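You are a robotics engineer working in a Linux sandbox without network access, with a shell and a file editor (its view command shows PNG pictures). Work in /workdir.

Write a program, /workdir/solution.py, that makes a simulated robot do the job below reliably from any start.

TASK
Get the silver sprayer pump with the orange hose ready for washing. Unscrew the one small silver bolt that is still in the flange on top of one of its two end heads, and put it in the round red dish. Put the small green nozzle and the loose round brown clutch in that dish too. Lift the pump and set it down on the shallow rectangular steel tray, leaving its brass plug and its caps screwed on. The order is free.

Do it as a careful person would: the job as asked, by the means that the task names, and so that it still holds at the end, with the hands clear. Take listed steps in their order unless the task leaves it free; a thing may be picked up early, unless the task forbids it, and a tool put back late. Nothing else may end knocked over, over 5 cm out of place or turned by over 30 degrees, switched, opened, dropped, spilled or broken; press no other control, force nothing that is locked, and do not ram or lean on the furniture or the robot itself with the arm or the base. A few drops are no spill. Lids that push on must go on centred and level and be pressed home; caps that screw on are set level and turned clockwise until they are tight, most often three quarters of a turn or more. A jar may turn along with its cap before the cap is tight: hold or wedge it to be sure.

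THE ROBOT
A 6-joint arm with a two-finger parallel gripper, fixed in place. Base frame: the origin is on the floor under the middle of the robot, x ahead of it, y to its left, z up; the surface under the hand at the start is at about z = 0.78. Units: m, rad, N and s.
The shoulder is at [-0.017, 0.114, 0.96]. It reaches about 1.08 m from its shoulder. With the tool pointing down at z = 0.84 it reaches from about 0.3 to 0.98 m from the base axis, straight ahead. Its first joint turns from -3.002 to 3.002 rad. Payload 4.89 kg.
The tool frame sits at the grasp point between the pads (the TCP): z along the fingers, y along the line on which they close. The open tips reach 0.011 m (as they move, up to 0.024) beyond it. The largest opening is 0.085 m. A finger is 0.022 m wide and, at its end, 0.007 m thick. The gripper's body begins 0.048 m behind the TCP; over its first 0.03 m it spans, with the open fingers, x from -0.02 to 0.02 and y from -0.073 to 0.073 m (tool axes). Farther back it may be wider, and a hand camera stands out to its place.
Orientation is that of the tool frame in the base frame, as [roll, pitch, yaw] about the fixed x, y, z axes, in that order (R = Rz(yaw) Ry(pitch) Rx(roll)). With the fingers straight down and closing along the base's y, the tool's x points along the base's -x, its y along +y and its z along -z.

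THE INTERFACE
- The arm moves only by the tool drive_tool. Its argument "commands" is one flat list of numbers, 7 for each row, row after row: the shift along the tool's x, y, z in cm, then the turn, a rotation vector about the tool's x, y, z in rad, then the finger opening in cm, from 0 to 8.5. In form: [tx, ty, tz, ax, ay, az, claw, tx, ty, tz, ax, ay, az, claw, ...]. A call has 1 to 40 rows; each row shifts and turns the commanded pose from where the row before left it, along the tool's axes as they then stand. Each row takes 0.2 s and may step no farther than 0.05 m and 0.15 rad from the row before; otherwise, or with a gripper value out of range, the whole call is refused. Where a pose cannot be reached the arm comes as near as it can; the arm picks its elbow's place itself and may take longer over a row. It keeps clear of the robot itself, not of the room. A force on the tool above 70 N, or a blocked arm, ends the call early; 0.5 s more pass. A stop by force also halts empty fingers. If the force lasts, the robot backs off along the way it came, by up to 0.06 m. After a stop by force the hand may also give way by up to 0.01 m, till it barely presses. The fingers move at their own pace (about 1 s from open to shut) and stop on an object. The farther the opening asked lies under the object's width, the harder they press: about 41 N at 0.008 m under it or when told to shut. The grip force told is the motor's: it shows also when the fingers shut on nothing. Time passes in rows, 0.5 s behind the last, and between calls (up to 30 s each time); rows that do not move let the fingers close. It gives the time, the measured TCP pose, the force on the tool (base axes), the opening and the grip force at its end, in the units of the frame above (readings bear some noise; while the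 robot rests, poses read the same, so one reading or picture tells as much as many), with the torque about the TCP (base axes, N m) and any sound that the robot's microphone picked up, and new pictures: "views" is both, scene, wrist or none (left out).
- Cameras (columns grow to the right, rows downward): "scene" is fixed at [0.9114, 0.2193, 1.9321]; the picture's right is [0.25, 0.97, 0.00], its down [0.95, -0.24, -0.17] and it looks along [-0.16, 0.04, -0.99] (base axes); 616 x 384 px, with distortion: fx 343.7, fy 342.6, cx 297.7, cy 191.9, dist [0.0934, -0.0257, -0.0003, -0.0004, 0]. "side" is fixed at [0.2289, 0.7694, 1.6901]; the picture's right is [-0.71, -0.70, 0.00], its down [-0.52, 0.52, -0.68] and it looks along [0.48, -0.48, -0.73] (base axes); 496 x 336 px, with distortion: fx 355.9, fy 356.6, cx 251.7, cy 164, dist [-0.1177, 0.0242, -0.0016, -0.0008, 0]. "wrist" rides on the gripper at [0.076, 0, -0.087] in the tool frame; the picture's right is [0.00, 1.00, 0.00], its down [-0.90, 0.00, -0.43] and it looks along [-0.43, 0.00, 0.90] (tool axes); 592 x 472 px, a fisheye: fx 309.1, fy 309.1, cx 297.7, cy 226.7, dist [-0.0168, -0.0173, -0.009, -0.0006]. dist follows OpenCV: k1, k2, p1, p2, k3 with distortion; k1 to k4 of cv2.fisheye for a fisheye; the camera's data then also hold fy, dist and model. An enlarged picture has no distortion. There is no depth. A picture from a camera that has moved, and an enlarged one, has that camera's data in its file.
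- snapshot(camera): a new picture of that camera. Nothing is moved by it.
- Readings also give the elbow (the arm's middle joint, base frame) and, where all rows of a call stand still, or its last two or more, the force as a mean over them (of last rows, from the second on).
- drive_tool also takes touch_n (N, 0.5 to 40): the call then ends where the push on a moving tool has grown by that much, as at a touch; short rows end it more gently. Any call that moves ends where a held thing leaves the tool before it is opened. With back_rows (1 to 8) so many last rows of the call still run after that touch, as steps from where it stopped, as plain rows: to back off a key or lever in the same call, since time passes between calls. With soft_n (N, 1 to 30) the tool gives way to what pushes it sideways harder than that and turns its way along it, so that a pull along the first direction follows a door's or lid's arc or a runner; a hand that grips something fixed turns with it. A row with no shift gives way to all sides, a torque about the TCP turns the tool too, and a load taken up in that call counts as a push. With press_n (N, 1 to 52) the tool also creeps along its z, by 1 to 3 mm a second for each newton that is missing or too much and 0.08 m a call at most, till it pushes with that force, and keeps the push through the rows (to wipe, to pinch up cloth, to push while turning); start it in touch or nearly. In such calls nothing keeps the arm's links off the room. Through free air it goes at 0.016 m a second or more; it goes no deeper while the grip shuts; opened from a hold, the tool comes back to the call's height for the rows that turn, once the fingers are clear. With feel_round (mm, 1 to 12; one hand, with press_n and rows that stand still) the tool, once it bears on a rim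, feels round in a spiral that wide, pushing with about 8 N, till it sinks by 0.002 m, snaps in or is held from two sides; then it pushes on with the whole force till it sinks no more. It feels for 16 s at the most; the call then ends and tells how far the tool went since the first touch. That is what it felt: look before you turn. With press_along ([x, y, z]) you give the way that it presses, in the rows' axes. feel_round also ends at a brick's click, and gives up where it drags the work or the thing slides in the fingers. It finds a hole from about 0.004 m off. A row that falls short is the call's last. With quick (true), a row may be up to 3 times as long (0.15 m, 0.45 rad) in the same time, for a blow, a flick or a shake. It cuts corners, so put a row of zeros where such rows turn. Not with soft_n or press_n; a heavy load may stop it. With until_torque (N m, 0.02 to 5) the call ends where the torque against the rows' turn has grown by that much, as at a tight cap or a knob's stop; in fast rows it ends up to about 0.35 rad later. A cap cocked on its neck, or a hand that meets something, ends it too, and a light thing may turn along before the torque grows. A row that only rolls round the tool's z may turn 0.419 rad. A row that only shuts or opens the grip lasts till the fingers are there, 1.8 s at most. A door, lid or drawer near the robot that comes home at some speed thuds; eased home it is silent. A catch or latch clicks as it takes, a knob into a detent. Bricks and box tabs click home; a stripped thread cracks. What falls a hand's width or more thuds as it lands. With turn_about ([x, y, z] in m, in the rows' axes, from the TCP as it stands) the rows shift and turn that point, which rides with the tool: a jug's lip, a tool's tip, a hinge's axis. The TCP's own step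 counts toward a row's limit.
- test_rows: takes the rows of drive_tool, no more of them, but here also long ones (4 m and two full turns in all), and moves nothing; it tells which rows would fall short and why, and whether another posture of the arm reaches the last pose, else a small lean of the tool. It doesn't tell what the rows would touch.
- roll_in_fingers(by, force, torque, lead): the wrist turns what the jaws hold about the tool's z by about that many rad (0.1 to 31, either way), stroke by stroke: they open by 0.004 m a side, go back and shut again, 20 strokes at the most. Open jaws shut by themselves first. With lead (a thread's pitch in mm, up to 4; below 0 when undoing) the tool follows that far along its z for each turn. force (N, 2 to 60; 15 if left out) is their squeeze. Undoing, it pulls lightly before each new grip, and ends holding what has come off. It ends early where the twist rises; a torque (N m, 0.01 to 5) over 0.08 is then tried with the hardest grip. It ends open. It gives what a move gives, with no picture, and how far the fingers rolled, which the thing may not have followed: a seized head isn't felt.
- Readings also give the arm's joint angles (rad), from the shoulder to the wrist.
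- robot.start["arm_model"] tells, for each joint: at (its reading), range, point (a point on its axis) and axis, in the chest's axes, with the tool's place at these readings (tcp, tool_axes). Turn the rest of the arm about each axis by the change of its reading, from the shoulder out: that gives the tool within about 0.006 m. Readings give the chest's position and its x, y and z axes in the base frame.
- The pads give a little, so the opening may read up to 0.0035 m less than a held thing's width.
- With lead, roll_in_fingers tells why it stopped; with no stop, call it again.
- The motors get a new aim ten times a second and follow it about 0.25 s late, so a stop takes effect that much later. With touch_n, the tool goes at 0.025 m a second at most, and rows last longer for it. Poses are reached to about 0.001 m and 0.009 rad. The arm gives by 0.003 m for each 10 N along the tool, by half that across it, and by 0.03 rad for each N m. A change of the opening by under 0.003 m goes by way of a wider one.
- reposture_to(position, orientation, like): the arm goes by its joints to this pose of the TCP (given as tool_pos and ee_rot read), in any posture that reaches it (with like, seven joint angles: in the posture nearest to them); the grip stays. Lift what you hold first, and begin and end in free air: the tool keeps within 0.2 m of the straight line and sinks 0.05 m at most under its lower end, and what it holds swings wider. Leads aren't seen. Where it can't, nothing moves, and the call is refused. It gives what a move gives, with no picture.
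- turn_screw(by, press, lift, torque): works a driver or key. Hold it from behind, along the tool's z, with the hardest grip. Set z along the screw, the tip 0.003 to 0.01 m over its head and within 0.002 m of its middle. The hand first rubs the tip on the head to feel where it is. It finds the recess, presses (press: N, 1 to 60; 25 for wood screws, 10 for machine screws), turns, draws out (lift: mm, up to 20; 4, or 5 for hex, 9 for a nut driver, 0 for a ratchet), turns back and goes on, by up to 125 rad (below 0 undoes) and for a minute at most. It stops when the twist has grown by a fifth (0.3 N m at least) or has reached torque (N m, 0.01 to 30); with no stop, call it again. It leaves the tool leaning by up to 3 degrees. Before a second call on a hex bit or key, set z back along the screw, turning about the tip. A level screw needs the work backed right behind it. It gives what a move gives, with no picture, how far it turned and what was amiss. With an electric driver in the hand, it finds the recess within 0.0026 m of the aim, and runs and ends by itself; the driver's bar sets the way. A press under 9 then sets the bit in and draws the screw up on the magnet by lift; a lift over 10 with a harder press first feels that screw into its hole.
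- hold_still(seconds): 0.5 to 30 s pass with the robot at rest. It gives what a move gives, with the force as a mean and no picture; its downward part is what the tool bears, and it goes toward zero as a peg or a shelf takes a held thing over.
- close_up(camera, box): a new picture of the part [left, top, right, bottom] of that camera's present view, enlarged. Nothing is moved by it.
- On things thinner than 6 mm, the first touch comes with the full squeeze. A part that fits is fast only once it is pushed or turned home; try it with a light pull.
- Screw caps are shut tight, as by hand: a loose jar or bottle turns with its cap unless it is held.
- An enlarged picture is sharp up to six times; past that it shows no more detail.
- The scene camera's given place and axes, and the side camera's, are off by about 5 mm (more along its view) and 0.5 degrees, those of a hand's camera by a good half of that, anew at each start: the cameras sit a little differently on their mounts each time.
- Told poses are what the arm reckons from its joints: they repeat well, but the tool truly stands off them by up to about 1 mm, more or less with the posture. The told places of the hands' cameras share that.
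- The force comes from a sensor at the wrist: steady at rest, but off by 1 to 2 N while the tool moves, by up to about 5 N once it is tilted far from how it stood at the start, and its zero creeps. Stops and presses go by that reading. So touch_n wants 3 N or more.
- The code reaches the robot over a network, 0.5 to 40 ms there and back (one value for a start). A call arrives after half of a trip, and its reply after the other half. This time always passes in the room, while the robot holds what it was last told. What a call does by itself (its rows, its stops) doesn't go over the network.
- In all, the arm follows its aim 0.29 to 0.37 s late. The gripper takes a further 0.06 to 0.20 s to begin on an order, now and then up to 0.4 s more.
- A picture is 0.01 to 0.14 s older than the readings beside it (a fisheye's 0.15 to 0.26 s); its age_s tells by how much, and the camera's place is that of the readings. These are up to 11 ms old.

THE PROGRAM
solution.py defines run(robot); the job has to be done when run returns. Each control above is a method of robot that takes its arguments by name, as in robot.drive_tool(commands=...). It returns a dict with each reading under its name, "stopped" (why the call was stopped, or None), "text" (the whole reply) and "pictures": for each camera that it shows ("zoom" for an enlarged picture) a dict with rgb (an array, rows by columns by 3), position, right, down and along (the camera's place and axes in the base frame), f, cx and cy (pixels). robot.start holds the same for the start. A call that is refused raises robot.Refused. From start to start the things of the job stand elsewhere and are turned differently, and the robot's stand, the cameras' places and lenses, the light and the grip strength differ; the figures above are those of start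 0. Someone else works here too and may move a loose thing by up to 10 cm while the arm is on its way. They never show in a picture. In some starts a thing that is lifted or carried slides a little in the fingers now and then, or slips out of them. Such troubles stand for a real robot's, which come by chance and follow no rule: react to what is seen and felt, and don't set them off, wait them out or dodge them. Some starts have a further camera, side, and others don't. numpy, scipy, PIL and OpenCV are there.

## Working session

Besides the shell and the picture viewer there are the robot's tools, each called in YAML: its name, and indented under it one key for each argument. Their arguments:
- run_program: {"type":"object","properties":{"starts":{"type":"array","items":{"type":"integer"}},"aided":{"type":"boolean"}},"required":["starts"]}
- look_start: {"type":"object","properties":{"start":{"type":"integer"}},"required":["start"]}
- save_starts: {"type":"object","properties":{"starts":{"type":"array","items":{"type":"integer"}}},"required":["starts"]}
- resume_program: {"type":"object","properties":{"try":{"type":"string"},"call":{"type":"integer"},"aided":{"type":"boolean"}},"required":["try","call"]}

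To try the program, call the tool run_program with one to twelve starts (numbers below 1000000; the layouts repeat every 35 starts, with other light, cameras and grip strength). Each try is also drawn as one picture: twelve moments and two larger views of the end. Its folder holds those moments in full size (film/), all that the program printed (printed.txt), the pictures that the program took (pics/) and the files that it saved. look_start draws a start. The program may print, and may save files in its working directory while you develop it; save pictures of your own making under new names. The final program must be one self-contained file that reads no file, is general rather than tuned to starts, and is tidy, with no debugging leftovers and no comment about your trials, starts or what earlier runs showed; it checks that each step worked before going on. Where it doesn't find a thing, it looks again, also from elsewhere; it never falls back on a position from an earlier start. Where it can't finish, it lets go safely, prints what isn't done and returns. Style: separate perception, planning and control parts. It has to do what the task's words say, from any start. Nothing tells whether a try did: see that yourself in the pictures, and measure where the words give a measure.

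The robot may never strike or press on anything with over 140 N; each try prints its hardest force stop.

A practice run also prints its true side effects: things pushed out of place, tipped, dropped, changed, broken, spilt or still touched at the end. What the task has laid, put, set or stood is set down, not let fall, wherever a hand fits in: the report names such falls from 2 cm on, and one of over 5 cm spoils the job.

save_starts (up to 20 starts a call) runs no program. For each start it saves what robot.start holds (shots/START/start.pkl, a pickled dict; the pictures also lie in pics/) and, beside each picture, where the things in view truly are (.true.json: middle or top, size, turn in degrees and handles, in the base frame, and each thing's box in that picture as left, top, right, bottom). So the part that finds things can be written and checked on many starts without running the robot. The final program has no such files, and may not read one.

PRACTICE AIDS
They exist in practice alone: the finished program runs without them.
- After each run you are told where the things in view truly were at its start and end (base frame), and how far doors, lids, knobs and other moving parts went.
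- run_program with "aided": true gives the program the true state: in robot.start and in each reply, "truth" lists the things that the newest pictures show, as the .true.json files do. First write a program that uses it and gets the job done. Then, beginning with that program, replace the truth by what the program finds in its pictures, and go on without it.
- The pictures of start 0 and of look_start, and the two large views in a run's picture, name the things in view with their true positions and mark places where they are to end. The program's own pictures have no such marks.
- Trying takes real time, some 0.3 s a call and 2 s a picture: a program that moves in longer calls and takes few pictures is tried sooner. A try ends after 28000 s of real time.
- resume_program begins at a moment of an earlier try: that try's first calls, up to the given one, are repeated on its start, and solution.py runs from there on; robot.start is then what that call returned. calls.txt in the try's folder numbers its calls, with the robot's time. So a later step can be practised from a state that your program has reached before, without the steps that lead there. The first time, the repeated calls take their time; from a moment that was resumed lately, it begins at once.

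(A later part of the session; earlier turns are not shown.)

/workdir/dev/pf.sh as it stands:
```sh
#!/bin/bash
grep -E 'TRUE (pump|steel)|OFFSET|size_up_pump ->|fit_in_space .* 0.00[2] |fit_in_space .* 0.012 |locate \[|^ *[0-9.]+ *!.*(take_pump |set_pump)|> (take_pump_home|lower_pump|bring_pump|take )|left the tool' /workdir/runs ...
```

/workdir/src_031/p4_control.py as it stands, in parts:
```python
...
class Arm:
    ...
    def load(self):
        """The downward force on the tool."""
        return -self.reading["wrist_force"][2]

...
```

```bash
cd /workdir && cat src/p5_job.py; cat dev/trace.py
```

```text
# ======================================================================================
# The job
# ======================================================================================

TRIES = 6
SWEEP = 0.75


class Job:
    """The steps of the job. Each checks its own result and may be begun afresh after trouble."""

    def __init__(self, robot):
        self.arm = Arm(robot)
        self.scout = Scout(robot, self.arm)
        self.hand = Hand(self.arm, self.scout)
        self.under_way = self.floor_before = None
        self.in_dish = []
        self.bolt_on_pump = PORTS[0]
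        self.hole = None
        self.spanner_home = self.pump_home = self.tray_home = None

    def attempt(self, what, step):
        """Whether a step gets done within a few tries."""
        for _ in range(TRIES):
            try:
                step()
                return True
            except Trouble as trouble:
                print(f"While trying to {what}: {trouble}.")
                self.hand.let_go()
        return False

    def look_pump_over(self):
        pump, bolt = self.scout.study_flanges()
        self.bolt_on_pump = pump.own(bolt.pos)

    # ---- Into the dish ----

    def put_in_dish(self, part):
        dish, floor = self.scout.dish()
        if self.under_way is not part:
            self.under_way, self.floor_before = part, floor
        if not self.has_arrived(part, dish, floor):
            hang = self.fetch(part, dish)
            self.lay_in_dish(part, dish, floor, hang)
            dish, floor = self.scout.dish()
            if not self.has_arrived(part, dish, floor):
                raise Trouble(f"the {part.shape.name} is not seen in the dish")
        self.in_dish.append((self.scout.known[part.shape.name].pos - dish.pos, part.radius))

    def has_arrived(self, part, dish, floor):
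        """Whether a part was last seen in the dish, or left the fingers by it and shows as a change there."""
        last = self.scout.known.get(part.shape.name)
        if last is None or last.score > 0:
            return last and apart(last.pos, dish.pos) < 0.07
        return apart(last.pos, dish.pos) < 0.11 and area_changed(self.floor_before, floor) > part.patch

    def fetch(self, part, dish):
        """Gets a part into the hand. Returns how far it reaches below the grasp point."""
        if part is not LOOSE_BOLT:
            self.hand.take(part, *self.scout.find(part.shape))
            return fingertip(part.width)
        pump, bolt = self.scout.study_flanges()
        if bolt.score > 0:
            self.take_bolt_out(pump, bolt, dish)
            return fingertip(part.width) + BOLT_LENGTH
        if self.hole is None:
            raise Trouble("no bolt is seen in the flanges")
        elsewhere = [(self.hole, 10 * MM), (dish.pos + DISH_RIM * UP, 76 * MM)]
        self.hand.take(part, *self.scout.find_fallen(part.shape, elsewhere))
        return fingertip(part.width)

    def lay_in_dish(self, part, dish, floor, hang):
        for _ in range(3):
            laid = np.reshape([(*(dish.pos + spot)[:2], radius, BENCH + 0.02) for spot, radius in self.in_dish], (-1, 4))
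            release = plan_release(part, dish, floor, laid)
            above = release.moved((OVER_RIMS - OVER_SCREWS + hang - fingertip(part.width)) * UP)
            self.hand.carry_to_dish(above, dish, hang)
            seen = locate(self.scout.look(), DISH, dish, SHOVE)
            if apart(seen.pos, dish.pos) < 10 * MM:
                self.hand.ease(release)
                return self.hand.release()
            dish, floor = seen, None
        raise Trouble("the dish is not under the hand")

    # ---- The bolt ----

    def take_bolt_out(self, pump, bolt, dish):
        top = self.touch_bolt(bolt)
        bolt = bolt.at(max(BENCH, top - fingertip(0) - BOLT_TOP))
        loosened_earlier = self.hole is not None
        if not loosened_earlier and not self.loosen_by_hand(bolt, top):
            self.loosen_with_spanner(pump, bolt, top)
        self.scout.memorise(bolt.pos, dish.pos)
        self.hole, self.scout.known[FALLEN_BOLT.name] = bolt.pos + BOLT_TOP * UP, Place(bolt.pos)
        self.unscrew(bolt, top)

    def touch_bolt(self, bolt):
        """The height of the tool at which the shut fingers touch the bolt's top."""
        above = on_bolt(bolt, 0, BENCH + BOLT_TOP + fingertip(0) + 12 * MM).moved(3 * MM * heading(bolt.angle))
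        self.arm.travel(above, 0.0)
        touched = self.arm.feel(above.moved(-16.5 * MM * UP), force=3, speed=CREEP)
        top = self.arm.pose.pos[2]
        self.arm.move(above, speed=SLOW)
        if not touched or top < above.pos[2] - 15 * MM:
            raise Trouble("the bolt's head is not felt")
        return top

    def straddle(self, bolt, turn, top):
        """Lowers the open fingers round the bolt's head. Returns their height."""
        pose = on_bolt(bolt, turn, top - 4.6 * MM)
        self.arm.travel(pose.moved(12 * MM * UP), OFF_THE_HEAD)
        if self.arm.feel(pose, speed=CREEP) and self.arm.pose.pos[2] > pose.pos[2] + 1.5 * MM:
            raise Trouble("the fingers do not get round the bolt's head")
        self.arm.move(pose, speed=GENTLE, settle=1)
        return pose.pos[2]

    def loosen_by_hand(self, bolt, top):
        """Whether the bolt follows the fingers through the first part of a turn, where it is tight."""
        flats, gained = self.scout.look_at_flats(bolt), 0.0
        while gained < SIXTH / 2:
            start = square_on(bolt, flats, -0.7)
            turn = min(0.7, 0.7 - start)
            height = self.straddle(bolt, start, top)
            self.arm.drive(stroke(bolt, height, start, start, start + turn), turn_about=list(PIVOT))
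            self.arm.grip(OFF_THE_HEAD)
            before, flats = flats, self.scout.look_at_flats(bolt)
            followed = wrap(flats - before - turn / 2, SIXTH) + turn / 2
            if followed < 0.35 * turn:
                return False
            gained += followed
        return True

    def unscrew(self, bolt, top):
        """Turns the bolt a sixth at a time, until a light pull brings it away. The hand gives way
        to sideways strain, which would bind the bolt in its hole."""
        arm = self.arm
        turn = start = square_on(bolt, self.scout.look_at_flats(bolt), -SIXTH / 2)
        height = self.straddle(bolt, start, top)
        rest = arm.force
        for _ in range(int(6 * BOLT_LENGTH / PITCH)):
            rows = stroke(bolt, height, turn, start, SIXTH / 2)
            height += PITCH * (SIXTH / 2 - start) / (2 * np.pi)
            turn, start = SIXTH / 2, -SIXTH / 2
            held = on_bolt(bolt, turn, height)
            arm.drive(rows + [(held.moved(2 * MM * UP), 0.0)] * 5, turn_about=list(PIVOT))
            if not 8 * MM < arm.width < 13 * MM:
                raise Trouble("the fingers have lost the bolt's head")
            strain = arm.force - rest
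            if strain[2] > -2.2 and not arm.feel(held.moved(BOLT_LENGTH * UP), force=3, speed=CREEP):
                self.hand.part = LOOSE_BOLT
                return self.hand.check()
            arm.move(held, speed=SLOW, settle=1)
            bolt = replace(bolt, pos=bolt.pos + 0.04 * MM * strain.clip(-4, 4) * (1, 1, 0))
        raise Trouble("the bolt does not come out")

    # ---- The spanner, for a bolt that is too tight for the fingers ----

    def loosen_with_spanner(self, pump, bolt, top):
        flats = self.scout.flats(bolt)
        spanner, held_at = self.lift_spanner()
        for _ in range(3):
            self.pull_spanner(spanner, held_at, at_height(bolt.pos, top - 3.4 * MM), spanner_line(pump, bolt, flats, SWEEP))
            spanner, held_at = self.spanner_in_hand(spanner, held_at)
            before, flats = flats, self.scout.flats(bolt)
            if abs(wrap(flats - before, SIXTH)) > 0.15:
                return self.lay_spanner_back(spanner, held_at)
        self.lay_spanner_back(spanner, held_at)
        raise Trouble("the spanner has not turned the bolt")

    def lift_spanner(self):
        spanner = self.hand.take(LOOSE_SPANNER, *self.scout.find(SPANNER))
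        self.spanner_home, grasp = self.spanner_home or spanner, self.arm.aim
        clear = grasp.moved(4 * MM * UP + drawing_out(spanner, self.hand.obstacles(LOOSE_SPANNER)))
        self.hand.carry(grasp.moved(4 * MM * UP), speed=GENTLE)
        self.hand.carry(clear, clear.at(OVER_PUMP + fingertip(0)))
        return self.spanner_in_hand(spanner, grasp)

    def spanner_in_hand(self, spanner, held_at):
        """The spanner's place as seen in the hand, and the hand's pose."""
        seen = self.scout.measure(self.scout.look(), JAW, spanner.carried(held_at, self.arm.pose), 12 * MM)
        if seen.score < JAW.sure:
            raise Trouble("the spanner's jaw is not seen in the hand")
        return seen, self.arm.pose

    def pull_spanner(self, spanner, held_at, centre, line):
        """Pushes the jaw onto the head along a line, turns it and draws it off."""
        arm, jaw = self.arm, (spanner.pos - held_at.pos) * (1, 1, 0) @ held_at.rotation
        seated = Pose.placing(jaw, centre, natural(line + held_at.yaw - spanner.angle, centre))
        ready = seated.moved(-20 * MM * heading(line))
        self.hand.carry(arm.aim.at(OVER_PUMP + fingertip(0)), ready.at(OVER_PUMP + fingertip(0)), ready)
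        arm.settle_on(ready)
        sweep, push = 0.0, max(1.0, 3.3 - arm.force @ heading(line))
        for wiggle in (0, 0, 1, -1, 1.5, -1.5, 0.5, -0.5, 1, -1):
            left = (seated.pos - arm.pose.pos) @ heading(line)
            if left < 2.5 * MM:
                sweep = SWEEP
                break
            aside = seated.moved(wiggle * MM * heading(line + np.pi / 2) - left * heading(line))
            arm.drive([(arm.aim.toward(aside, row / 5), 0.0) for row in range(1, 6)],
                      press_n=float(push), press_along=list(heading(line) @ seated.rotation))
        pivot = (centre - arm.pose.pos) * (1, 1, 0) @ arm.aim.rotation
        turns = sweep * np.array([*np.linspace(0, 1, 16), 1, 0.93])
        arm.drive([(Pose.placing(pivot, centre, seated.yaw + turn), 0.0) for turn in turns])
        self.hand.carry(arm.aim.moved(-25 * MM * heading(line + turns[-1])), speed=SLOW)

    def lay_spanner_back(self, spanner, held_at):
        hand, home = self.hand, self.spanner_home
        back = spanner.carrying(held_at, home).at(BENCH + fingertip(0) + 5 * MM)
        back = replace(back, yaw=natural(back.yaw, back.pos))
        clear = back.moved(drawing_out(home, hand.obstacles(LOOSE_SPANNER)))
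        hand.carry(self.arm.aim.at(OVER_PUMP + fingertip(0)), clear.at(OVER_PUMP + fingertip(0)), clear)
        hand.ease(back, SLOW)
        hand.ease(self.arm.aim.moved(-7 * MM * UP), CREEP)
        hand.release()
        self.scout.known[SPANNER.name] = home

    def tidy_spanner(self):
        """Makes sure that a borrowed spanner lies where it was found."""
        if self.spanner_home and out_of_place(self.scout.find(SPANNER)[1], self.spanner_home):
            self.lay_spanner_back(*self.lift_spanner())
            if out_of_place(self.scout.find(SPANNER)[1], self.spanner_home):
                raise Trouble("the spanner is out of its place")

    # ---- The pump ----

    def set_pump_in_tray(self):
        """Moves the pump until it is seen standing level in the tray."""
        righted = False
        for count in range(TRIES):
            views, pump = self.scout.size_up_pump()
            self.pump_home = self.pump_home or pump
            if self.tray_home is None or apart(pump.pos, self.tray_home.pos) > 0.22:
                self.bring_pump(views[0], pump, wary=count == 0)
                righted = False
            elif stands_in_tray(pump, self.setting(pump, self.tray_home)):
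                return
            else:
                righted = self.right_pump(views, pump, righted)
        raise Trouble("the pump does not stand on the floor of the tray")

    def setting(self, pump, tray):
        """The pump's place in the tray, with the bolt's end toward the open bench."""
        return plan_setting(pump, tray, self.bolt_on_pump)

    def bring_pump(self, view, pump, wary):
        """Carries the pump to the tray. When wary, it turns back unless the tray is seen to be still there."""
        tray = self.tidy_tray()
        pump, grasp = self.lift_pump(view, pump)
        self.hand.steer(*(pump.carrying(grasp, place) for place in plan_approach(pump, self.setting(pump, tray))))
        seen = locate(self.scout.look(), TRAY_RIM, tray, SHOVE, 0.6)
        if wary and (seen.score < TRAY_RIM.sure or apart(seen.pos, tray.pos) > 25 * MM):
            self.take_pump_home(pump, grasp, tray)
        else:
            self.lower_pump(pump, grasp, tray)

    def right_pump(self, views, pump, tried_before):
        """Moves a pump that stands beside the tray or on its rim. Where it hides the rim that it rests
        on, the tray is taken to be unmoved for one try. Returns whether the pump went into the tray."""
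        tray = self.scout.known[TRAY.name]
        seen = locate(views, TRAY_RIM, tray, SHOVE, 0.6)
        if seen.score >= TRAY_RIM.sure:
            tray, usable = seen, not out_of_place(seen, self.tray_home, np.pi)
        else:
            usable = pump.tilt > LEVEL and not tried_before
        (self.lower_pump if usable else self.take_pump_home)(*self.lift_pump(views[0], pump), tray)
        return usable

    def tidy_tray(self):
        """The place of the empty tray, which is first drawn back if the pump has shoved it."""
        view, tray = self.scout.find(TRAY)
        if self.tray_home and out_of_place(tray, self.tray_home, np.pi):
            tray = self.hand.take(EMPTY_TRAY, view, tray)
            self.hand.steer(tray.carrying(self.arm.aim, self.tray_home, np.pi))
            self.hand.release()
            tray = self.scout.find(TRAY)[1]
            if out_of_place(tray, self.tray_home, np.pi):
                raise Trouble("the tray is out of its place")
        return tray

    def lift_pump(self, view, pump):
        """Lifts the pump and levels it. Returns where it stood and where the hand gripped it."""
        pump, grasp = self.hand.take_pump(view, pump), self.arm.pose
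        self.hand.carry(grasp.moved(12 * MM * UP), speed=GENTLE)
        self.hand.steer(pump.carrying(grasp, Place(at_height(pump.pos, PUMP_LIFTED), pump.angle)))
        return pump, grasp

    def take_pump_home(self, pump, grasp, tray):
        """Puts the pump back where it first stood, so that the tray can be seen whole."""
        way = plan_approach(self.pump_home, self.setting(self.pump_home, tray))
        self.hand.steer(*(pump.carrying(grasp, place) for place in reversed(way)))
        self.hand.let_go()

    def lower_pump(self, pump, grasp, tray):
        self.tray_home = self.tray_home or tray
        self.hand.steer(pump.carrying(grasp, self.setting(pump, tray).at(PUMP_LIFTED)))
        self.hand.let_go()


def run(robot):
    job = Job(robot)
    job.attempt("look the pump over", job.look_pump_over)
    steps = {
        "put the clutch in the dish": lambda: job.put_in_dish(LOOSE_CLUTCH),
        "put the nozzle in the dish": lambda: job.put_in_dish(LOOSE_NOZZLE),
        "set the pump in the tray": job.set_pump_in_tray,
        "unscrew the bolt and put it in the dish": lambda: job.put_in_dish(LOOSE_BOLT),
        "put the spanner back": job.tidy_spanner,
        "leave the pump standing in the tray": job.set_pump_in_tray,
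    }
    # What fell too close to the pump can be reached once the pump has gone, so there are two rounds.
    for _ in range(2):
        steps = {what: step for what, step in steps.items() if not job.attempt(what, step)}
    job.hand.let_go()
    for what in steps:
        print(f"Not done: {what}.")


# ---- dev trace ----
import pickle, time, traceback
np.set_printoptions(precision=1, suppress=True, linewidth=220)
_LOG = open("log.txt", "w"); _DEPTH = [0]; _ARM = []; _VIEWS = []
def _f(x):
    if isinstance(x, Place): return "P(%.1f %.1f %.1f a%.1f%s s%.2f)" % (*(x.pos * 1000), np.degrees(x.angle), " l%.1f r%.1f" % (np.degrees(x.lean), np.degrees(x.roll)) if x.tilt else "", x.score)
    if isinstance(x, Pose): return "T(%.1f %.1f %.1f y%.1f l%.1f)" % (*(x.pos * 1000), np.degrees(x.yaw), np.degrees(x.lean))
    if isinstance(x, Shape): return x.name
    if isinstance(x, Part): return x.shape.name
    if isinstance(x, View): return "V%s" % getattr(x, "n", "")
    if isinstance(x, (tuple, list)): return "[" + " ".join(_f(y) for y in x[:6]) + "]"
    if isinstance(x, (float, np.floating)): return "%.4g" % x
    if isinstance(x, np.ndarray): return str(x * 1000) if x.size < 7 else "arr"
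    if isinstance(x, (int, str, bool, np.bool_)) or x is None: return str(x)
    return ""
def _log(*a):
    _LOG.write("%6.1f %s%s\n" % (_ARM[0].reading["t"] if _ARM else 0, " " * _DEPTH[0], " ".join(map(str, a)))); _LOG.flush()
def _wrap(owner, name, enter=False):
    fn = getattr(owner, name) if owner else globals()[name]
    def w(*a, **k):
        if enter: _log(">", name, *map(_f, a))
        _DEPTH[0] += 1; t = time.process_time()
        try: r = fn(*a, **k)
        except Exception as e:
            _DEPTH[0] -= 1; _log("!", name, repr(e)[:200]); raise
        _DEPTH[0] -= 1
        if not enter or r is not None: _log(name, *([] if enter else map(_f, a)), "->", _f(r), "(%.1fs)" % (time.process_time() - t) if time.process_time() - t > 2 and not enter else "")
        return r
    setattr(owner, name, w) if owner else globals().__setitem__(name, w)
for _n in "newcomers locate fit_in_space candidates fit_mount area_changed plan_grasp plan_release".split(): _wrap(None, _n)
for _n in "find find_fallen memorise study_flanges size_up_pump".split(): _wrap(Scout, _n, True)
for _n in [n for n in vars(Job) if not n.startswith("_") and n not in ("attempt", "has_arrived")]: _wrap(Job, _n, True)
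for _n in "take take_pump release let_go".split(): _wrap(Hand, _n, True)
_hv = Scout.hand_view
def _hand_view(self, picture):
    v = _hv(self, picture); v.n = len(_VIEWS)
    _VIEWS.append(dict(picture={k: x for k, x in picture.items() if k != "rgb"}, shift=self.arm.axes @ self.mount[:3], twist=self.arm.axes @ self.mount[3:], balance=self.balance, pose=(self.arm.pose.pos, self.arm.pose.yaw, self.arm.pose.lean), t=self.arm.reading["t"], width=self.arm.width))
    cv2.imwrite("V%03d.jpg" % v.n, v.rgb[..., ::-1], [cv2.IMWRITE_JPEG_QUALITY, 97]); pickle.dump(_VIEWS, open("views.pkl", "wb"))
    return v
Scout.hand_view = _hand_view
_LAST = {}
def _truth(things):
    T = {t["name"]: t for t in things}; out = {}
    if "sprayer pump" in T and "clutch drum" in T:
        p = T["sprayer pump"]; c = np.array(p["centre"]); x = c - T["clutch drum"]["pivot"]; y = np.subtract(*p["handles"][::-1]); y /= np.linalg.norm(y)
        x = x - (x @ y) * y; x /= np.linalg.norm(x); R = np.column_stack([x, y, np.cross(x, y)])
        out["pump"] = _f(Place(c + R @ (MM * np.array([35.3, 0.5, -45])), *angles_of(R, 0))) + " tilt %s" % p.get("tilt")
    for n in ("steel parts tray", "10 mm spanner"):
        if n in T: out[n] = "%s yaw %s tilt %s" % (T[n]["centre"], T[n].get("yaw"), T[n].get("tilt"))
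    for n, v in out.items():
        if _LAST.get(n) != v: _log("TRUE", n, v); _LAST[n] = v
class _Robot:
    def __init__(self, robot):
        self.r, self.Refused, self.n = robot, robot.Refused, 0
        self.start = dict(robot.start)
        if "wrist" not in (self.start.get("pictures") or {}): self.start["pictures"] = robot.snapshot(camera="wrist")["pictures"]
    def __getattr__(self, name):
        def call(**k):
            r = getattr(self.r, name)(**k); self.n += 1
            if name == "snapshot" and r.get("truth"): _truth(r["truth"])
            if name == "drive_tool":
                extra = " | ".join(r["text"].split("chest axes")[-1].split("\n")[1:]).split("hardest press")[0][:160]
                _log(". #%d rows %d %s -> %s F%s Mz %.2f w%.1f %s" % (self.n, len(k["commands"]) // 7, ",".join(x[:5] for x in k if x != "commands"), np.array(r["tool_pos"]) * 1000, np.array(r["wrist_force"]), r["moment"][2], r["grip_width"] * 1000, (r["stopped"] or "")[:90] or extra))
            return r
        return call
_ai = Arm.__init__
def _arm_init(self, robot): _ai(self, robot); _ARM[:] = [self]
Arm.__init__ = _arm_init
_run = run
def run(robot):
    try: _run(_Robot(robot))
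    except Exception: _log(traceback.format_exc()); raise
```

```bash
cd /workdir && dev/pf.sh 039_start54; echo ------; dev/pf.sh 039_start42; echo -----; dev/pf.sh 039_start56;  echo -----; dev/pf.sh 039_start49
```

```text
 0.0 TRUE tray [0.45, 0.23, 0.791] yaw -90.0 tilt 0
 9.6 TRUE pump P(804.9 480.4 780.0 a7.9 s0.00) tilt 0
 37.6 > take clutch V12 P(646.8 321.1 780.0 a2.3 s0.75)
 79.0 > take nozzle V22 P(644.7 360.4 780.0 a22.3 s0.88)
 137.9 fit 0.02 -> P(804.3 480.5 780.5 a8.1 l-0.1 r0.5 s0.46) 
 137.9 SIZE V31 P(804.3 480.5 780.5 a8.1 l-0.1 r0.5 s0.46)] 
 137.9 > bring_pump
 165.4 fit 0.002 -> P(804.2 480.2 781.0 a8.0 l-0.5 r-0.1 s0.53) 
 200.5 TRUE pump P(619.1 301.3 820.0 a90.0 l0.0 r0.5 s0.00) tilt 1
 200.5 > lower_pump
 228.9 TRUE pump P(447.8 273.5 787.8 a89.5 l2.8 r0.0 s0.00) tilt 3
 244.3 fit 0.02 -> P(448.4 272.5 787.8 a89.8 l2.3 r0.5 s0.45) 
 244.3 SIZE V44 P(448.4 272.5 787.8 a89.8 l2.3 r0.5 s0.45)] 
 313.2 . #162 rows 22 -> [694.9 302.4 910.4] F[ 0.5 -0.5 -0.4] Mz 0.00 w6.4 LEFT
 335.6 . #176 rows 8 -> [692.3 299.2 909.1] F[ 0. -0.2 -0.6] Mz 0.00 w0.0 LEFT
 354.4 . #190 rows 8 -> [692.6 300. 908.7] F[ 0.1 -0.2 -0.4] Mz 0.01 w6.4 LEFT
 406.9 . #220 rows 8 -> [728.3 325.6 898. ] F[-0.3 -0.2 1. ] Mz -0.01 w6.4 LEFT
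 464.2 . #250 rows 8 -> [727.2 326. 909.4] F[-0.1 0.2 -0.2] Mz 0.00 w6.4 LEFT
 522.1 . #280 rows 8 -> [727.8 325.8 909.1] F[ 0.2 0.3 -0.5] Mz -0.02 w6.4 LEFT
 546.4 . #293 rows 4 -> [736.4 326. 808.3] F[-0.3 -0.2 -0.4] Mz -0.02 w0.0 LEFT
 640.0 . #341 rows 22 -> [729.9 326.3 885.7] F[0.3 0.1 0.2] Mz -0.01 w6.4 LEFT
 730.6 . #386 rows 8 -> [730.3 325.5 843.1] F[-0.7 0.3 -0.3] Mz -0.01 w0.0 LEFT
 786.5 . #416 rows 16 -> [686.9 297.9 909.2] F[-0.3 0. -0.5] Mz -0.01 w0.0 LEFT
 873.4 . #463 rows 22 -> [728.8 325.6 813.1] F[ 0.2 0.2 -0.7] Mz -0.03 w6.4 LEFT
 932.9 . #494 rows 16 -> [682. 292.3 909.7] F[ 0. -0.3 -1.1] Mz -0.02 w6.4 LEFT
 961.3 . #510 rows 22 -> [692.4 301.1 910. ] F[ 0.5 -0.4 -0.8] Mz -0.02 w0.0 LEFT
 981.9 . #525 rows 11 -> [678.9 290.9 910.1] F[ 0.2 0. -0.7] Mz -0.02 w6.7 LEFT
------
 0.0 TRUE tray [0.45, 0.18, 0.791] yaw -90.0 tilt 0
 8.5 TRUE pump P(804.9 430.4 780.0 a7.9 s0.00) tilt 0
 37.3 > take clutch V12 P(646.3 270.6 780.0 a2.3 s0.75)
 77.4 > take nozzle V22 P(644.2 309.8 780.0 a21.9 s0.83)
 135.6 fit 0.02 -> P(803.9 429.6 780.0 a8.2 l-0.5 r0.3 s0.47) 
 135.6 SIZE V31 P(803.9 429.6 780.0 a8.2 l-0.5 r0.3 s0.47)] 
 135.6 > bring_pump
 156.5 fit 0.002 -> P(803.8 429.4 780.7 a7.9 l-0.6 r-0.1 s0.53) 
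 172.4 . #100 rows 6 touch -> [778.4 426.4 895.6] F[ 0. 0.3 -0.2] Mz 0.00 w0.0 LEFT
 174.4 ! set_pump_in_tray Slipped('what the fingers held has slipped out')
 180.8 TRUE pump P(802.9 431.4 780.0 a7.9 s0.00) tilt 0
 204.1 fit 0.02 -> P(803.0 429.8 780.3 a7.7 l-0.3 r0.3 s0.47) 
 204.1 SIZE V42 P(803.0 429.8 780.3 a7.7 l-0.3 r0.3 s0.47)] 
 204.1 > bring_pump
 216.1 fit 0.002 -> P(802.3 429.0 780.7 a7.8 l-0.7 r0.8 s0.52) 
 231.7 . #127 rows 6 touch -> [775.9 426.8 896.6] F[0. 0.2 0.6] Mz 0.00 w0.0 LEFT
 233.8 ! set_pump_in_tray Slipped('what the fingers held has slipped out')
 240.2 TRUE pump P(803.9 432.1 780.0 a7.4 s0.00) tilt 0
 263.0 fit 0.02 -> P(803.2 431.0 780.0 a7.5 l-0.5 r0.5 s0.46) 
 263.0 SIZE V50 P(803.2 431.0 780.0 a7.5 l-0.5 r0.5 s0.46)] 
 263.0 > bring_pump
 274.7 fit 0.002 -> P(803.2 430.0 780.8 a7.8 l-0.6 r0.8 s0.53) 
 309.8 TRUE pump P(617.3 241.5 812.0 a89.6 l-7.0 r0.5 s0.00) tilt 7
 309.8 > lower_pump
 329.3 TRUE pump P(446.7 208.9 785.7 a89.5 l-7.7 r0.0 s0.00) tilt 8
 350.8 fit 0.02 -> P(446.8 209.0 784.8 a89.7 l-7.2 r0.8 s0.43) 
 350.8 SIZE V59 P(446.8 209.0 784.8 a89.7 l-7.2 r0.8 s0.43)] 
 350.8 tray [V59 V60 V61] -> P(449.9 180.0 780.0 a89.7 s0.19) 
 362.2 fit 0.002 -> P(447.8 208.1 786.1 a89.8 l-8.0 r1.1 s0.49) 
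 380.7 > lower_pump
 394.2 TRUE pump P(449.8 223.5 787.8 a89.5 l2.8 r-0.0 s0.00) tilt 3
 415.4 fit 0.02 -> P(450.2 222.3 786.5 a89.8 l2.5 r-0.0 s0.47) 
 415.4 SIZE V65 P(450.2 222.3 786.5 a89.8 l2.5 r-0.0 s0.47)] 
 542.5 . #272 rows 16 -> [678.3 240.9 909.4] F[-0.4 0. 0.5] Mz 0.01 w6.4 LEFT
 597.4 . #302 rows 8 -> [730. 275. 898.4] F[-0.4 -0.2 1.7] Mz 0.01 w6.4 LEFT
 662.0 . #334 rows 22 -> [730.1 275.9 821.3] F[-0.3 0.8 0.5] Mz 0.00 w6.4 LEFT
 714.1 . #365 rows 22 -> [724.7 271.8 910.1] F[-0.4 0.8 0.6] Mz 0.00 w6.4 LEFT
 743.4 . #380 rows 11 -> [677.7 240.1 909.4] F[-0.4 0.3 1.4] Mz 0.01 w0.0 LEFT
 767.3 . #396 rows 22 -> [720.3 270.3 909.2] F[-0.4 0.3 0.9] Mz 0.01 w6.4 LEFT
 799.0 . #412 rows 22 -> [715.7 266.3 908.3] F[0. 0.7 0.7] Mz 0.02 w0.0 LEFT
 851.9 . #442 rows 16 -> [715.8 265.5 909.2] F[-0.7 0.6 1.3] Mz 0.01 w0.0 LEFT
1004.7 . #521 rows 22 -> [722.8 271.4 908.8] F[-0.2 0.9 0.7] Mz 0.01 w6.4 LEFT
1031.1 . #535 rows 8 -> [719.2 264.7 902.8] F[-0.4 0.7 0.9] Mz 0.01 w0.0 LEFT
1088.4 . #566 rows 22 -> [714.4 264.7 908. ] F[0.5 0.3 1.2] Mz 0.01 w0.0 LEFT
1178.5 . #613 rows 22 -> [722.8 270.4 909.9] F[0.6 0.6 0.2] Mz 0.01 w6.4 LEFT
-----
 0.0 TRUE pump P(804.9 480.4 780.0 a7.9 s0.00) tilt 0
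 0.0 TRUE tray [0.45, 0.23, 0.791] yaw -90.0 tilt 0
 36.2 > take clutch V12 P(646.3 320.6 780.0 a1.8 s0.74)
 48.8 . #33 rows 40 -> [670.9 285.7 845.7] F[ 0.9 -0.8 -0.8] Mz 0.01 w0.0 LEFT
 64.7 > take clutch V18 P(648.4 320.4 780.0 a0.5 s0.73)
 78.4 . #52 rows 40 -> [697. 253.3 846.1] F[ 0.8 -0.2 -1. ] Mz -0.03 w0.0 LEFT
 94.9 > take clutch V25 P(649.6 297.3 780.0 a17.0 s0.72)
 135.2 > take nozzle V35 P(644.3 359.7 780.0 a21.6 s0.88)
 196.5 fit 0.02 -> P(803.8 480.1 779.8 a8.2 l0.1 r1.4 s0.48) 
 196.5 SIZE V44 P(803.8 480.1 779.8 a8.2 l0.1 r1.4 s0.48)] 
 196.5 > bring_pump
 214.2 fit 0.002 -> P(803.4 479.0 780.4 a8.2 l-0.3 r0.6 s0.49) 
 250.3 TRUE pump P(619.2 300.3 821.0 a89.5 l-0.0 r-0.5 s0.00) tilt 0
 250.3 > lower_pump
 272.1 TRUE pump P(446.8 269.3 781.0 a89.5 s0.00) tilt 0
 294.6 fit 0.02 -> P(449.7 266.0 779.1 a90.0 l-1.3 r-1.8 s0.45) 
 294.6 SIZE V54 P(449.7 266.0 779.1 a90.0 l-1.3 r-1.8 s0.45)] 
 453.0 . #239 rows 8 -> [728.8 326. 909.7] F[ 1.6 -0.5 -0.7] Mz -0.02 w0.0 LEFT
 475.8 . #253 rows 8 -> [722.5 324.8 908.9] F[ 1. -0.3 -0.7] Mz -0.03 w5.6 LEFT
 502.2 . #267 rows 8 -> [722.3 324.9 894.4] F[ 1. -0.1 -0.6] Mz 0.02 w0.0 LEFT
 554.8 . #297 rows 8 -> [729. 326. 909.] F[ 0.6 0.3 -1. ] Mz -0.02 w0.0 LEFT
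 628.2 . #334 rows 16 -> [720.4 319.9 909.5] F[ 1. -0.4 -0.5] Mz 0.01 w6.8 LEFT
 660.0 . #350 rows 22 -> [728.7 325.5 861.3] F[ 0.8 0.5 -1.4] Mz 0.00 w0.0 LEFT
 736.7 . #391 rows 8 -> [728.6 324.7 908.4] F[ 0.6 -0.2 -0.8] Mz -0.02 w5.6 LEFT
 763.5 . #405 rows 8 -> [739.4 325.6 889.1] F[ 0.3 -0.5 -0.3] Mz 0.01 w0.0 LEFT
 853.4 . #451 rows 16 -> [679. 290. 908.6] F[ 0.2 0. -0.6] Mz -0.02 w5.3 LEFT
 948.7 . #498 rows 22 -> [717.5 316.7 910. ] F[ 0.5 0. -0.2] Mz -0.01 w0.0 LEFT
 971.2 . #513 rows 8 -> [714.5 314.6 906.1] F[ 0.9 -0.7 -0.4] Mz 0.00 w5.6 LEFT
1001.1 . #529 rows 22 -> [722.8 321. 909.5] F[ 0.5 -0.7 -0.9] Mz -0.04 w0.0 LEFT
-----
 0.0 TRUE tray [0.45, 0.23, 0.791] yaw -90.0 tilt 0
 8.8 TRUE pump P(804.9 480.4 780.0 a7.9 s0.00) tilt 0
 36.9 > take clutch V12 P(646.1 320.4 780.0 a2.3 s0.73)
 77.9 > take nozzle V22 P(644.1 358.9 780.0 a22.2 s0.88)
 136.2 fit 0.02 -> P(804.5 481.8 780.0 a8.8 l0.4 r1.1 s0.44) 
 136.2 SIZE V31 P(804.5 481.8 780.0 a8.8 l0.4 r1.1 s0.44)] 
 136.2 > bring_pump
 151.6 fit 0.002 -> P(803.9 478.8 780.5 a8.5 l-0.5 r0.6 s0.49) 
 188.3 TRUE pump P(617.5 296.7 814.6 a90.0 l-0.7 r0.0 s0.00) tilt 1
 188.3 > lower_pump
 217.1 TRUE pump P(447.5 264.2 781.2 a90.0 l-1.4 r0.0 s0.00) tilt 1
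 232.6 fit 0.02 -> P(448.2 263.5 780.4 a90.2 l-1.0 r0.0 s0.44) 
 232.6 SIZE V41 P(448.2 263.5 780.4 a90.2 l-1.0 r0.0 s0.44)] 
 267.5 . #142 rows 8 -> [729.2 323.9 895. ] F[ 0.7 0.2 -0.5] Mz 0.01 w0.0 LEFT
 421.0 . #221 rows 16 -> [696.5 303.1 908.7] F[0.2 0.1 0.1] Mz 0.03 w5.3 LEFT
 506.5 . #266 rows 8 -> [727.6 325.3 909.2] F[ 0. 0. -0.7] Mz 0.00 w0.0 LEFT
 535.8 . #282 rows 22 -> [698.2 303.9 909.3] F[0.3 0.2 0. ] Mz 0.01 w5.3 LEFT
 562.4 . #298 rows 22 -> [727.8 325.6 908.1] F[-0.6 -0.2 0.5] Mz 0.01 w0.0 LEFT
 585.4 . #312 rows 8 -> [699.1 329.4 891.2] F[0.8 0.9 0.4] Mz 0.02 w5.3 LEFT
 612.5 . #327 rows 15 -> [698.2 323.1 909.4] F[-0.1 0.1 -0.8] Mz 0.01 w0.0 LEFT
 637.7 . #343 rows 22 -> [727.4 324.1 909.5] F[ 0.1 0.3 -0.6] Mz 0.01 w5.3 LEFT
 728.3 . #389 rows 8 -> [728.3 324.9 906.6] F[0.3 0.5 0.8] Mz 0.03 w0.0 LEFT
 781.2 . #418 rows 8 -> [728.6 324.9 907.1] F[0. 0.8 0. ] Mz 0.04 w0.0 LEFT
 808.7 . #434 rows 22 -> [717.4 316.9 908.9] F[ 0.2 1.4 -0.2] Mz 0.02 w5.3 LEFT
 966.5 . #513 rows 22 -> [722.2 320.4 909.2] F[-0.5 0.9 0. ] Mz 0.02 w0.0 LEFT
```

```bash
cd /workdir && for r in runs/03[2-9]_start*; do ty=$(grep -m1 'TRUE steel' $r/log.txt 2>/dev/null | sed 's/.*\[0.45, \([0-9.]*\),.*/\1/'); [ -n "$ty" ] && grep -E 'TRUE (pump P\(4|steel)' $r/log.txt | awk -v r=$r -v ty=$ty '{ if ($3=="steel") {gsub(/[\[\],]/,""); ty=$7} else {print substr(r,6), $1, substr($4,3), $5-ty*1000, $6, $7, $8, $9} }'; done | sort -k4 -n | awk '$5<800' | uniq -f2 | head -70; awk '$1>=200 && $1<=229' runs/039_start54/log.txt | cut -c1-150 | head -30
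```

```text
038_start40 919.5 450.5 4.2 784.4 a90.0 l-6.3 r0.0
038_start40 857.3 450.5 8.7 784.7 a90.0 l-5.6 r0.0
038_start40 3445.9 459.4 10.7 784.8 a87.6 l-5.6 r0.5
038_start40 3881.2 463.3 14.2 783.4 a88.5 l-6.3 r0.0
038_start40 794.6 462.0 15.1 786.2 a86.7 l-4.9 r-3.5
038_start46 221.1 448.5 18.7 783.7 a90.0 l-5.6 r0.0
038_start40 3381.4 464.7 20.3 785.3 a87.5 l-8.4 r0.0
038_start40 2871.1 460.1 21.3 785.3 a90.1 l-8.4 r0.5
038_start40 2675.1 463.0 22.3 785.3 a87.0 l-8.4 r0.0
038_start40 2615.2 461.5 23.3 785.3 a88.0 l-8.4 r0.0
038_start40 3318.6 466.7 26.9 785.7 a87.5 l-7.7 r-0.0
038_start40 2551.1 479.6 27.9 786.7 a89.7 l-7.7 r-2.5
038_start40 3817.9 468.4 27.9 785.7 a88.9 l-7.7 r-0.5
038_start40 2024.8 461.0 28.9 785.7 a89.0 l-7.7 r-0.0
039_start42 329.3 446.7 28.9 785.7 a89.5 l-7.7 r0.0
038_start40 2806.6 487.7 29.8 790.6 a87.6 l-2.8 r-7.4
038_start46 935.3 478.3 32.1 790.6 a90.1 l-2.8 r-7.4
039_start49 217.1 447.5 34.2 781.2 a90.0 l-1.4 r0.0
038_start40 1667.2 403.6 34.7 795.3 a89.8 l-2.1 r8.9
038_start40 2264.9 458.4 35.2 781.2 a88.5 l-1.4 r0.0
038_start40 2742.2 462.7 35.2 781.2 a88.0 l-1.4 r-0.0
038_start46 1000.3 449.5 35.2 781.2 a90.0 l-1.4 r0.0
038_start46 402.2 446.5 35.2 781.2 a90.0 l-1.4 r0.0
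038_start40 123.9 448.8 36.2 781.2 a89.5 l-1.4 r-0.0
038_start40 983.2 449.8 36.2 781.2 a89.5 l-1.4 r0.0
038_start46 497.1 402.9 36.7 794.3 a89.3 l-2.2 r8.9
038_start46 126.0 448.5 38.3 781.0 a90.0 s0.00) tilt
038_start40 1731.1 449.3 38.8 780.6 a88.0 l-0.7 r0.5
038_start40 1258.7 455.2 39.3 781.0 a90.5 s0.00) tilt
038_start40 1434.3 457.1 39.3 781.0 a89.0 s0.00) tilt
038_start40 302.9 449.8 39.3 781.0 a89.5 s0.00) tilt
038_start40 3023.5 465.3 39.3 781.0 a87.0 s0.00) tilt
038_start40 575.7 450.5 39.3 781.0 a90.0 s0.00) tilt
038_start46 1181.5 458.7 39.3 781.0 a88.0 s0.00) tilt
038_start46 682.9 446.2 39.3 781.0 a90.5 s0.00) tilt
038_start46 840.6 447.2 39.3 781.0 a90.5 s0.00) tilt
039_start56 272.1 446.8 39.3 781.0 a89.5 s0.00) tilt
038_start40 1193.0 483.5 40.4 793.9 a87.4 l-3.6 r-2.0
039_start42 394.2 449.8 43.5 787.8 a89.5 l2.8 r-0.0
039_start54 228.9 447.8 43.5 787.8 a89.5 l2.8 r0.0
038_start40 1889.6 473.7 46.5 787.7 a86.6 l0.7 r-6.4
038_start40 1824.0 450.5 62.5 790.7 a90.5 l4.2 r-0.5
038_start46 775.4 449.5 64.5 790.7 a90.0 l4.2 r0.0
 200.5   TRUE pump P(619.1 301.3 820.0 a90.0 l0.0 r0.5 s0.00) tilt 1
 200.5   locate V41 tray P(450.4 229.9 780.0 a-90.0 s0.54) 0.13 0.6 -> P(450.4 229.3 780.0 a-89.6 s0.33) 
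 200.5   > lower_pump  P(804.2 480.2 781.0 a8.0 l-0.5 r-0.1 s0.53) T(778.6 476.0 854.3 y8.0 l-0.5) P(450.4 229.9 780.0 a-90.0 s0.54)
 200.5    > setting  P(804.2 480.2 781.0 a8.0 l-0.5 r-0.1 s0.53) P(450.4 229.9 780.0 a-90.0 s0.54)
 200.5    setting -> P(450.4 269.9 782.0 a90.0 s0.00) 
 200.5    . #111 rows 35 touch -> [449.1 243.2 896.1] F[  0.1  -0.2 -22.4] Mz 0.01 w79.2 
 208.5    . #112 rows 2  -> [449.1 243.2 896.4] F[  0.3  -0.6 -22.4] Mz 0.00 w79.2 
 209.6    > let_go 
 209.6     . #113 rows 24 touch -> [448.5 243.  860.7] F[  0.1  -0.2 -20.6] Mz 0.03 w79.2 stopped in row 10: the force on the tool changed by as much 
 212.1     > release 
 212.1      . #114 rows 3  -> [448.6 243.2 859.6] F[ 0.1 -0.1  0.1] Mz 0.02 w85.1 
 214.3      . #115 rows 6  -> [449.3 244.1 889.5] F[ 0.4  0.2 -0.5] Mz -0.01 w85.1 
 216.2     . #116 rows 4  -> [448.9 244.5 999.6] F[ 0.5  0.1 -0.5] Mz 0.01 w85.1 
 217.6  > size_up_pump 
 217.6   > find  pump
 217.6    . #117 rows 11  -> [425.7 260.3 999.2] F[ 0.9  0.3 -0.2] Mz 0.01 w85.1 
 220.4    . #118 rows 2  -> [ 424.2  258.4 1000.1] F[ 0.2  0.3 -0.5] Mz 0.00 w85.1 
 221.4    locate V42 pump P(448.4 243.2 780.0 a0.0 s0.00) 0.13 -> P(451.3 268.2 780.0 a89.9 s0.47) 
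 221.4    locate V43 pump P(451.3 268.2 780.0 a89.9 s0.47) 0.008 0.3 -> P(451.3 268.8 780.0 a90.1 s0.47) 
 221.4    locate V43 pump P(451.3 268.2 786.0 a89.9 s0.47) 0.008 0.3 -> P(449.5 269.8 786.0 a89.5 s0.51) 
 221.4    locate V43 pump P(451.3 268.2 792.0 a89.9 s0.47) 0.008 0.3 -> P(447.3 271.6 792.0 a89.5 s0.49) 
 221.4    locate V43 pump P(451.3 268.2 798.0 a89.9 s0.47) 0.008 0.3 -> P(443.9 274.1 798.0 a89.4 s0.35) 
 221.4    locate V43 pump P(451.3 268.2 804.0 a89.9 s0.47) 0.008 0.3 -> P(434.3 267.4 804.0 a90.0 s0.28) 
 221.4   find -> [V42 P(449.5 269.8 786.0 a89.5 s0.51)] 
 221.4   . #121 rows 4  -> [ 467.7  234.5 1000.1] F[ 0.1 -0.2 -0.4] Mz 0.01 w85.1 
 228.9   TRUE pump P(447.8 273.5 787.8 a89.5 l2.8 r0.0 s0.00) tilt 3
 228.9   . #123 rows 23  -> [428.5 230.9 999.6] F[ 0.7 -0.5 -0.2] Mz 0.00 w85.1 
```

```bash
cd /workdir && ls runs/039_start54 | head -20; ls runs/039_start54/film | head; python3 - <<'E'
import json,glob
f=sorted(glob.glob('shots/*/pics/*scene*.true.json'))[:1] or sorted(glob.glob('shots/*/*.true.json'))[:1]
print(f)
for t in json.load(open(f[0])):
    if isinstance(t,dict) and any(k in t['name'] for k in ('pump','tray','drum','plug','cap')): print(t)
E
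```

```text
V000.jpg
V001.jpg
V002.jpg
V003.jpg
V004.jpg
V005.jpg
V006.jpg
V007.jpg
V008.jpg
V009.jpg
V010.jpg
V011.jpg
V012.jpg
V013.jpg
V014.jpg
V015.jpg
V016.jpg
V017.jpg
V018.jpg
V019.jpg
00_0s.png
01_31s.png
02_72s.png
03_117s.png
04_165s.png
05_234s.png
06_323s.png
07_452s.png
08_595s.png
09_735s.png
['shots/0/pics/000_scene.true.json']
```

View /workdir/start0/pics/000_scene.png

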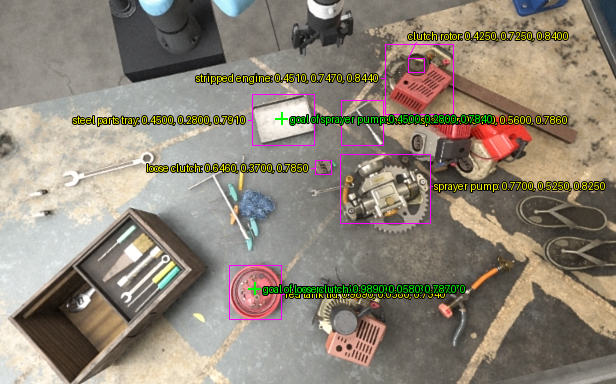

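```bash
cd /workdir && cat dev/slips.py | head -40; cat dev/pl.sh; cat dev/ed.py; for r in runs/02[6-9]_start* runs/03[0-5]_start*; do [ -f $r/log.txt ] && grep -A40 -m6 "! put_in_dish Slipped" $r/log.txt | grep -E "left the tool|! put_in|find_fallen ->|find -> " | head -4 | cut -c1-100 | sed "s|^|${r:5} |"; done | head -50
```

```text
import re,sys,glob,numpy as np
for f in sorted(sum((glob.glob('/workdir/runs/%s*/log.txt'%a) for a in sys.argv[1:]),[])):
    run=f.split('/')[3]; part=None; out=[]; hold=None
    for l in open(f):
        t=float(l.split()[0]) if re.match(r'\s*[\d.]+ ',l) else None
        m=re.search(r'> take  (\S+)',l)
        if m: part=m[1]
        m=re.search(r'-> \[\s*([-\d.]+)\s+([-\d.]+)\s+([-\d.]+)\s*\] F.* w([\d.]+)',l)
        if m:
            p=np.array([float(x) for x in m.groups()[:3]]); w=float(m[4])
            if hold: hold['d']+=np.linalg.norm(p-hold['p']); hold['p']=p; hold['w'].append(w)
        if re.search(r' take -> ',l): hold=dict(t=t,d=0,p=p,w=[w],part=part)
        if re.search(r' fetch -> 0.037',l): hold=dict(t=t,d=0,p=p,w=[w],part='BOLT')
        if hold and ('Slipped' in l or '> release' in l):
            out.append('%s%s %.0fs %.0fmm'%('!' if 'Slipped' in l else '',hold['part'],t-hold['t'],hold['d'])); hold=None
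    print(run[4:],' | '.join(out[:16]))
#!/bin/bash
# pl.sh run [from] [lines]: the log from the first pump step on, short
awk "/> ${2:-set_pump_in_tray}/{f=1} f" /workdir/runs/$1/log.txt | grep -v 'setting\|> find\|locate\|> let_go\|> release\|plan_grasp' | sed 's/stopped in row \([0-9]*\): the force on the tool changed.*/TOUCH r\1/; s/stopped in row \([0-9]*\): .*left the tool.*/LEFT r\1/; s/  */ /g' | cut -c1-150 | head -${3:-60}
def sub(f,a,b,n=1):
    f='/workdir/src/'+f if '/' not in f else f
    s=open(f).read(); assert s.count(a)==n,(f,a,s.count(a)); open(f,'w').write(s.replace(a,b))
def cut(f,a,b,new):
    f='/workdir/src/'+f
    s=open(f).read(); i=s.index(a); j=s.index(b,i+1) if b else len(s); open(f,'w').write(s[:i]+new+s[j:])
026_start1   46.8 ! put_in_dish Slipped('the fingers do not hold the clutch')
026_start1   57.0  find -> [V16 P(1077.3 45.3 780.0 a0.0 s0.75)] 
026_start1   62.2  find -> [V19 P(588.0 280.8 780.0 a0.5 s0.78)] 
029_start20  445.0 ! put_in_dish Slipped('what the fingers held has slipped out')
029_start20  451.5  find -> [V52 P(1047.1 -20.8 780.0 a0.0 s0.65)] 
029_start20  458.6  find -> [V54 P(449.8 229.3 780.0 a-90.1 s0.54)] 
029_start20  462.4  find -> [V56 P(805.8 479.4 780.0 a7.8 s0.54)] 
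031_start20   97.5 ! put_in_dish Slipped('what the fingers held has slipped out')
031_start20  104.2  find -> [V26 P(1046.9 -20.2 780.0 a0.0 s0.65)] 
031_start20  105.8   find -> [V28 P(1038.7 62.8 780.0 a15.6 s0.81)] 
031_start20  105.8 ! put_in_dish Trouble('the hand cannot get at the nozzle')
031_start28  263.5 ! put_in_dish Slipped('what the fingers held has slipped out')
031_start28  269.5  find -> [V66 P(855.6 163.8 780.0 a0.0 s0.79)] 
031_start28  272.3    find -> [V68 P(805.7 430.2 780.0 a8.8 s0.57)] 
031_start28  633.4 ! put_in_dish Slipped('what the fingers held has slipped out')
034_start28   77.8 ! put_in_dish Slipped('what the fingers held has slipped out')
034_start28   85.8  find -> [V24 P(855.4 164.7 780.0 a0.0 s0.79)] 
034_start28   88.6   find -> [V26 P(581.1 226.8 780.0 a8.7 s0.74)] 
034_start28  100.1   . #72 rows 27  -> [634.2 198.9 843.9] F[0.7 0.6 0.3] Mz 0.00 w0.0 stopped in row 10: the he
035_start41   49.1 ! put_in_dish Slipped('what the fingers held has slipped out')
035_start41   57.8  find -> [V16 P(1028.0 78.4 780.0 a0.0 s0.73)] 
035_start41   62.7   find -> [V19 P(651.8 365.2 780.0 a1.4 s0.74)] 
035_start41  702.3 ! put_in_dish Slipped('what the fingers held has slipped out')
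035_start42  276.6 ! put_in_dish Slipped('what the fingers held has slipped out')
035_start42  286.0  find -> [V61 P(994.8 -47.5 780.0 a0.0 s0.75)] 
035_start42  291.6    find -> [V63 P(448.7 216.7 780.0 a89.3 s0.51)] 
035_start42  676.9 ! put_in_dish Slipped('what the fingers held has slipped out')
035_start50  388.2 ! put_in_dish Slipped('what the fingers held has slipped out')
035_start50  397.9  find -> [V83 P(999.3 73.3 780.0 a0.0 s0.70)] 
035_start50  402.4    find -> [V85 P(448.6 317.3 780.0 a89.6 s0.47)] 
035_start53   53.5 ! put_in_dish Slipped('what the fingers held has slipped out')
035_start53   62.4  find -> [V16 P(995.2 -14.4 780.0 a0.0 s0.60)] 
035_start53   65.7   find -> [V18 P(682.8 236.1 780.0 a0.5 s0.73)] 
035_start54   54.6 ! put_in_dish Slipped('what the fingers held has slipped out')
035_start54   63.0  find -> [V16 P(1017.7 12.5 780.0 a0.0 s0.69)] 
035_start54   65.8   find -> [V18 P(752.3 195.1 780.0 a8.7 s0.71)] 
035_start54  301.5 ! put_in_dish Slipped('what the fingers held has slipped out')
035_start56  348.1 ! put_in_dish Slipped('what the fingers held has slipped out')
035_start56  357.3  find -> [V74 P(1000.3 -16.2 780.0 a0.0 s0.72)] 
035_start56  363.5    find -> [V76 P(305.8 245.7 780.0 a99.4 s0.49)] 
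035_start56  760.5 ! put_in_dish Slipped('what the fingers held has slipped out')
```

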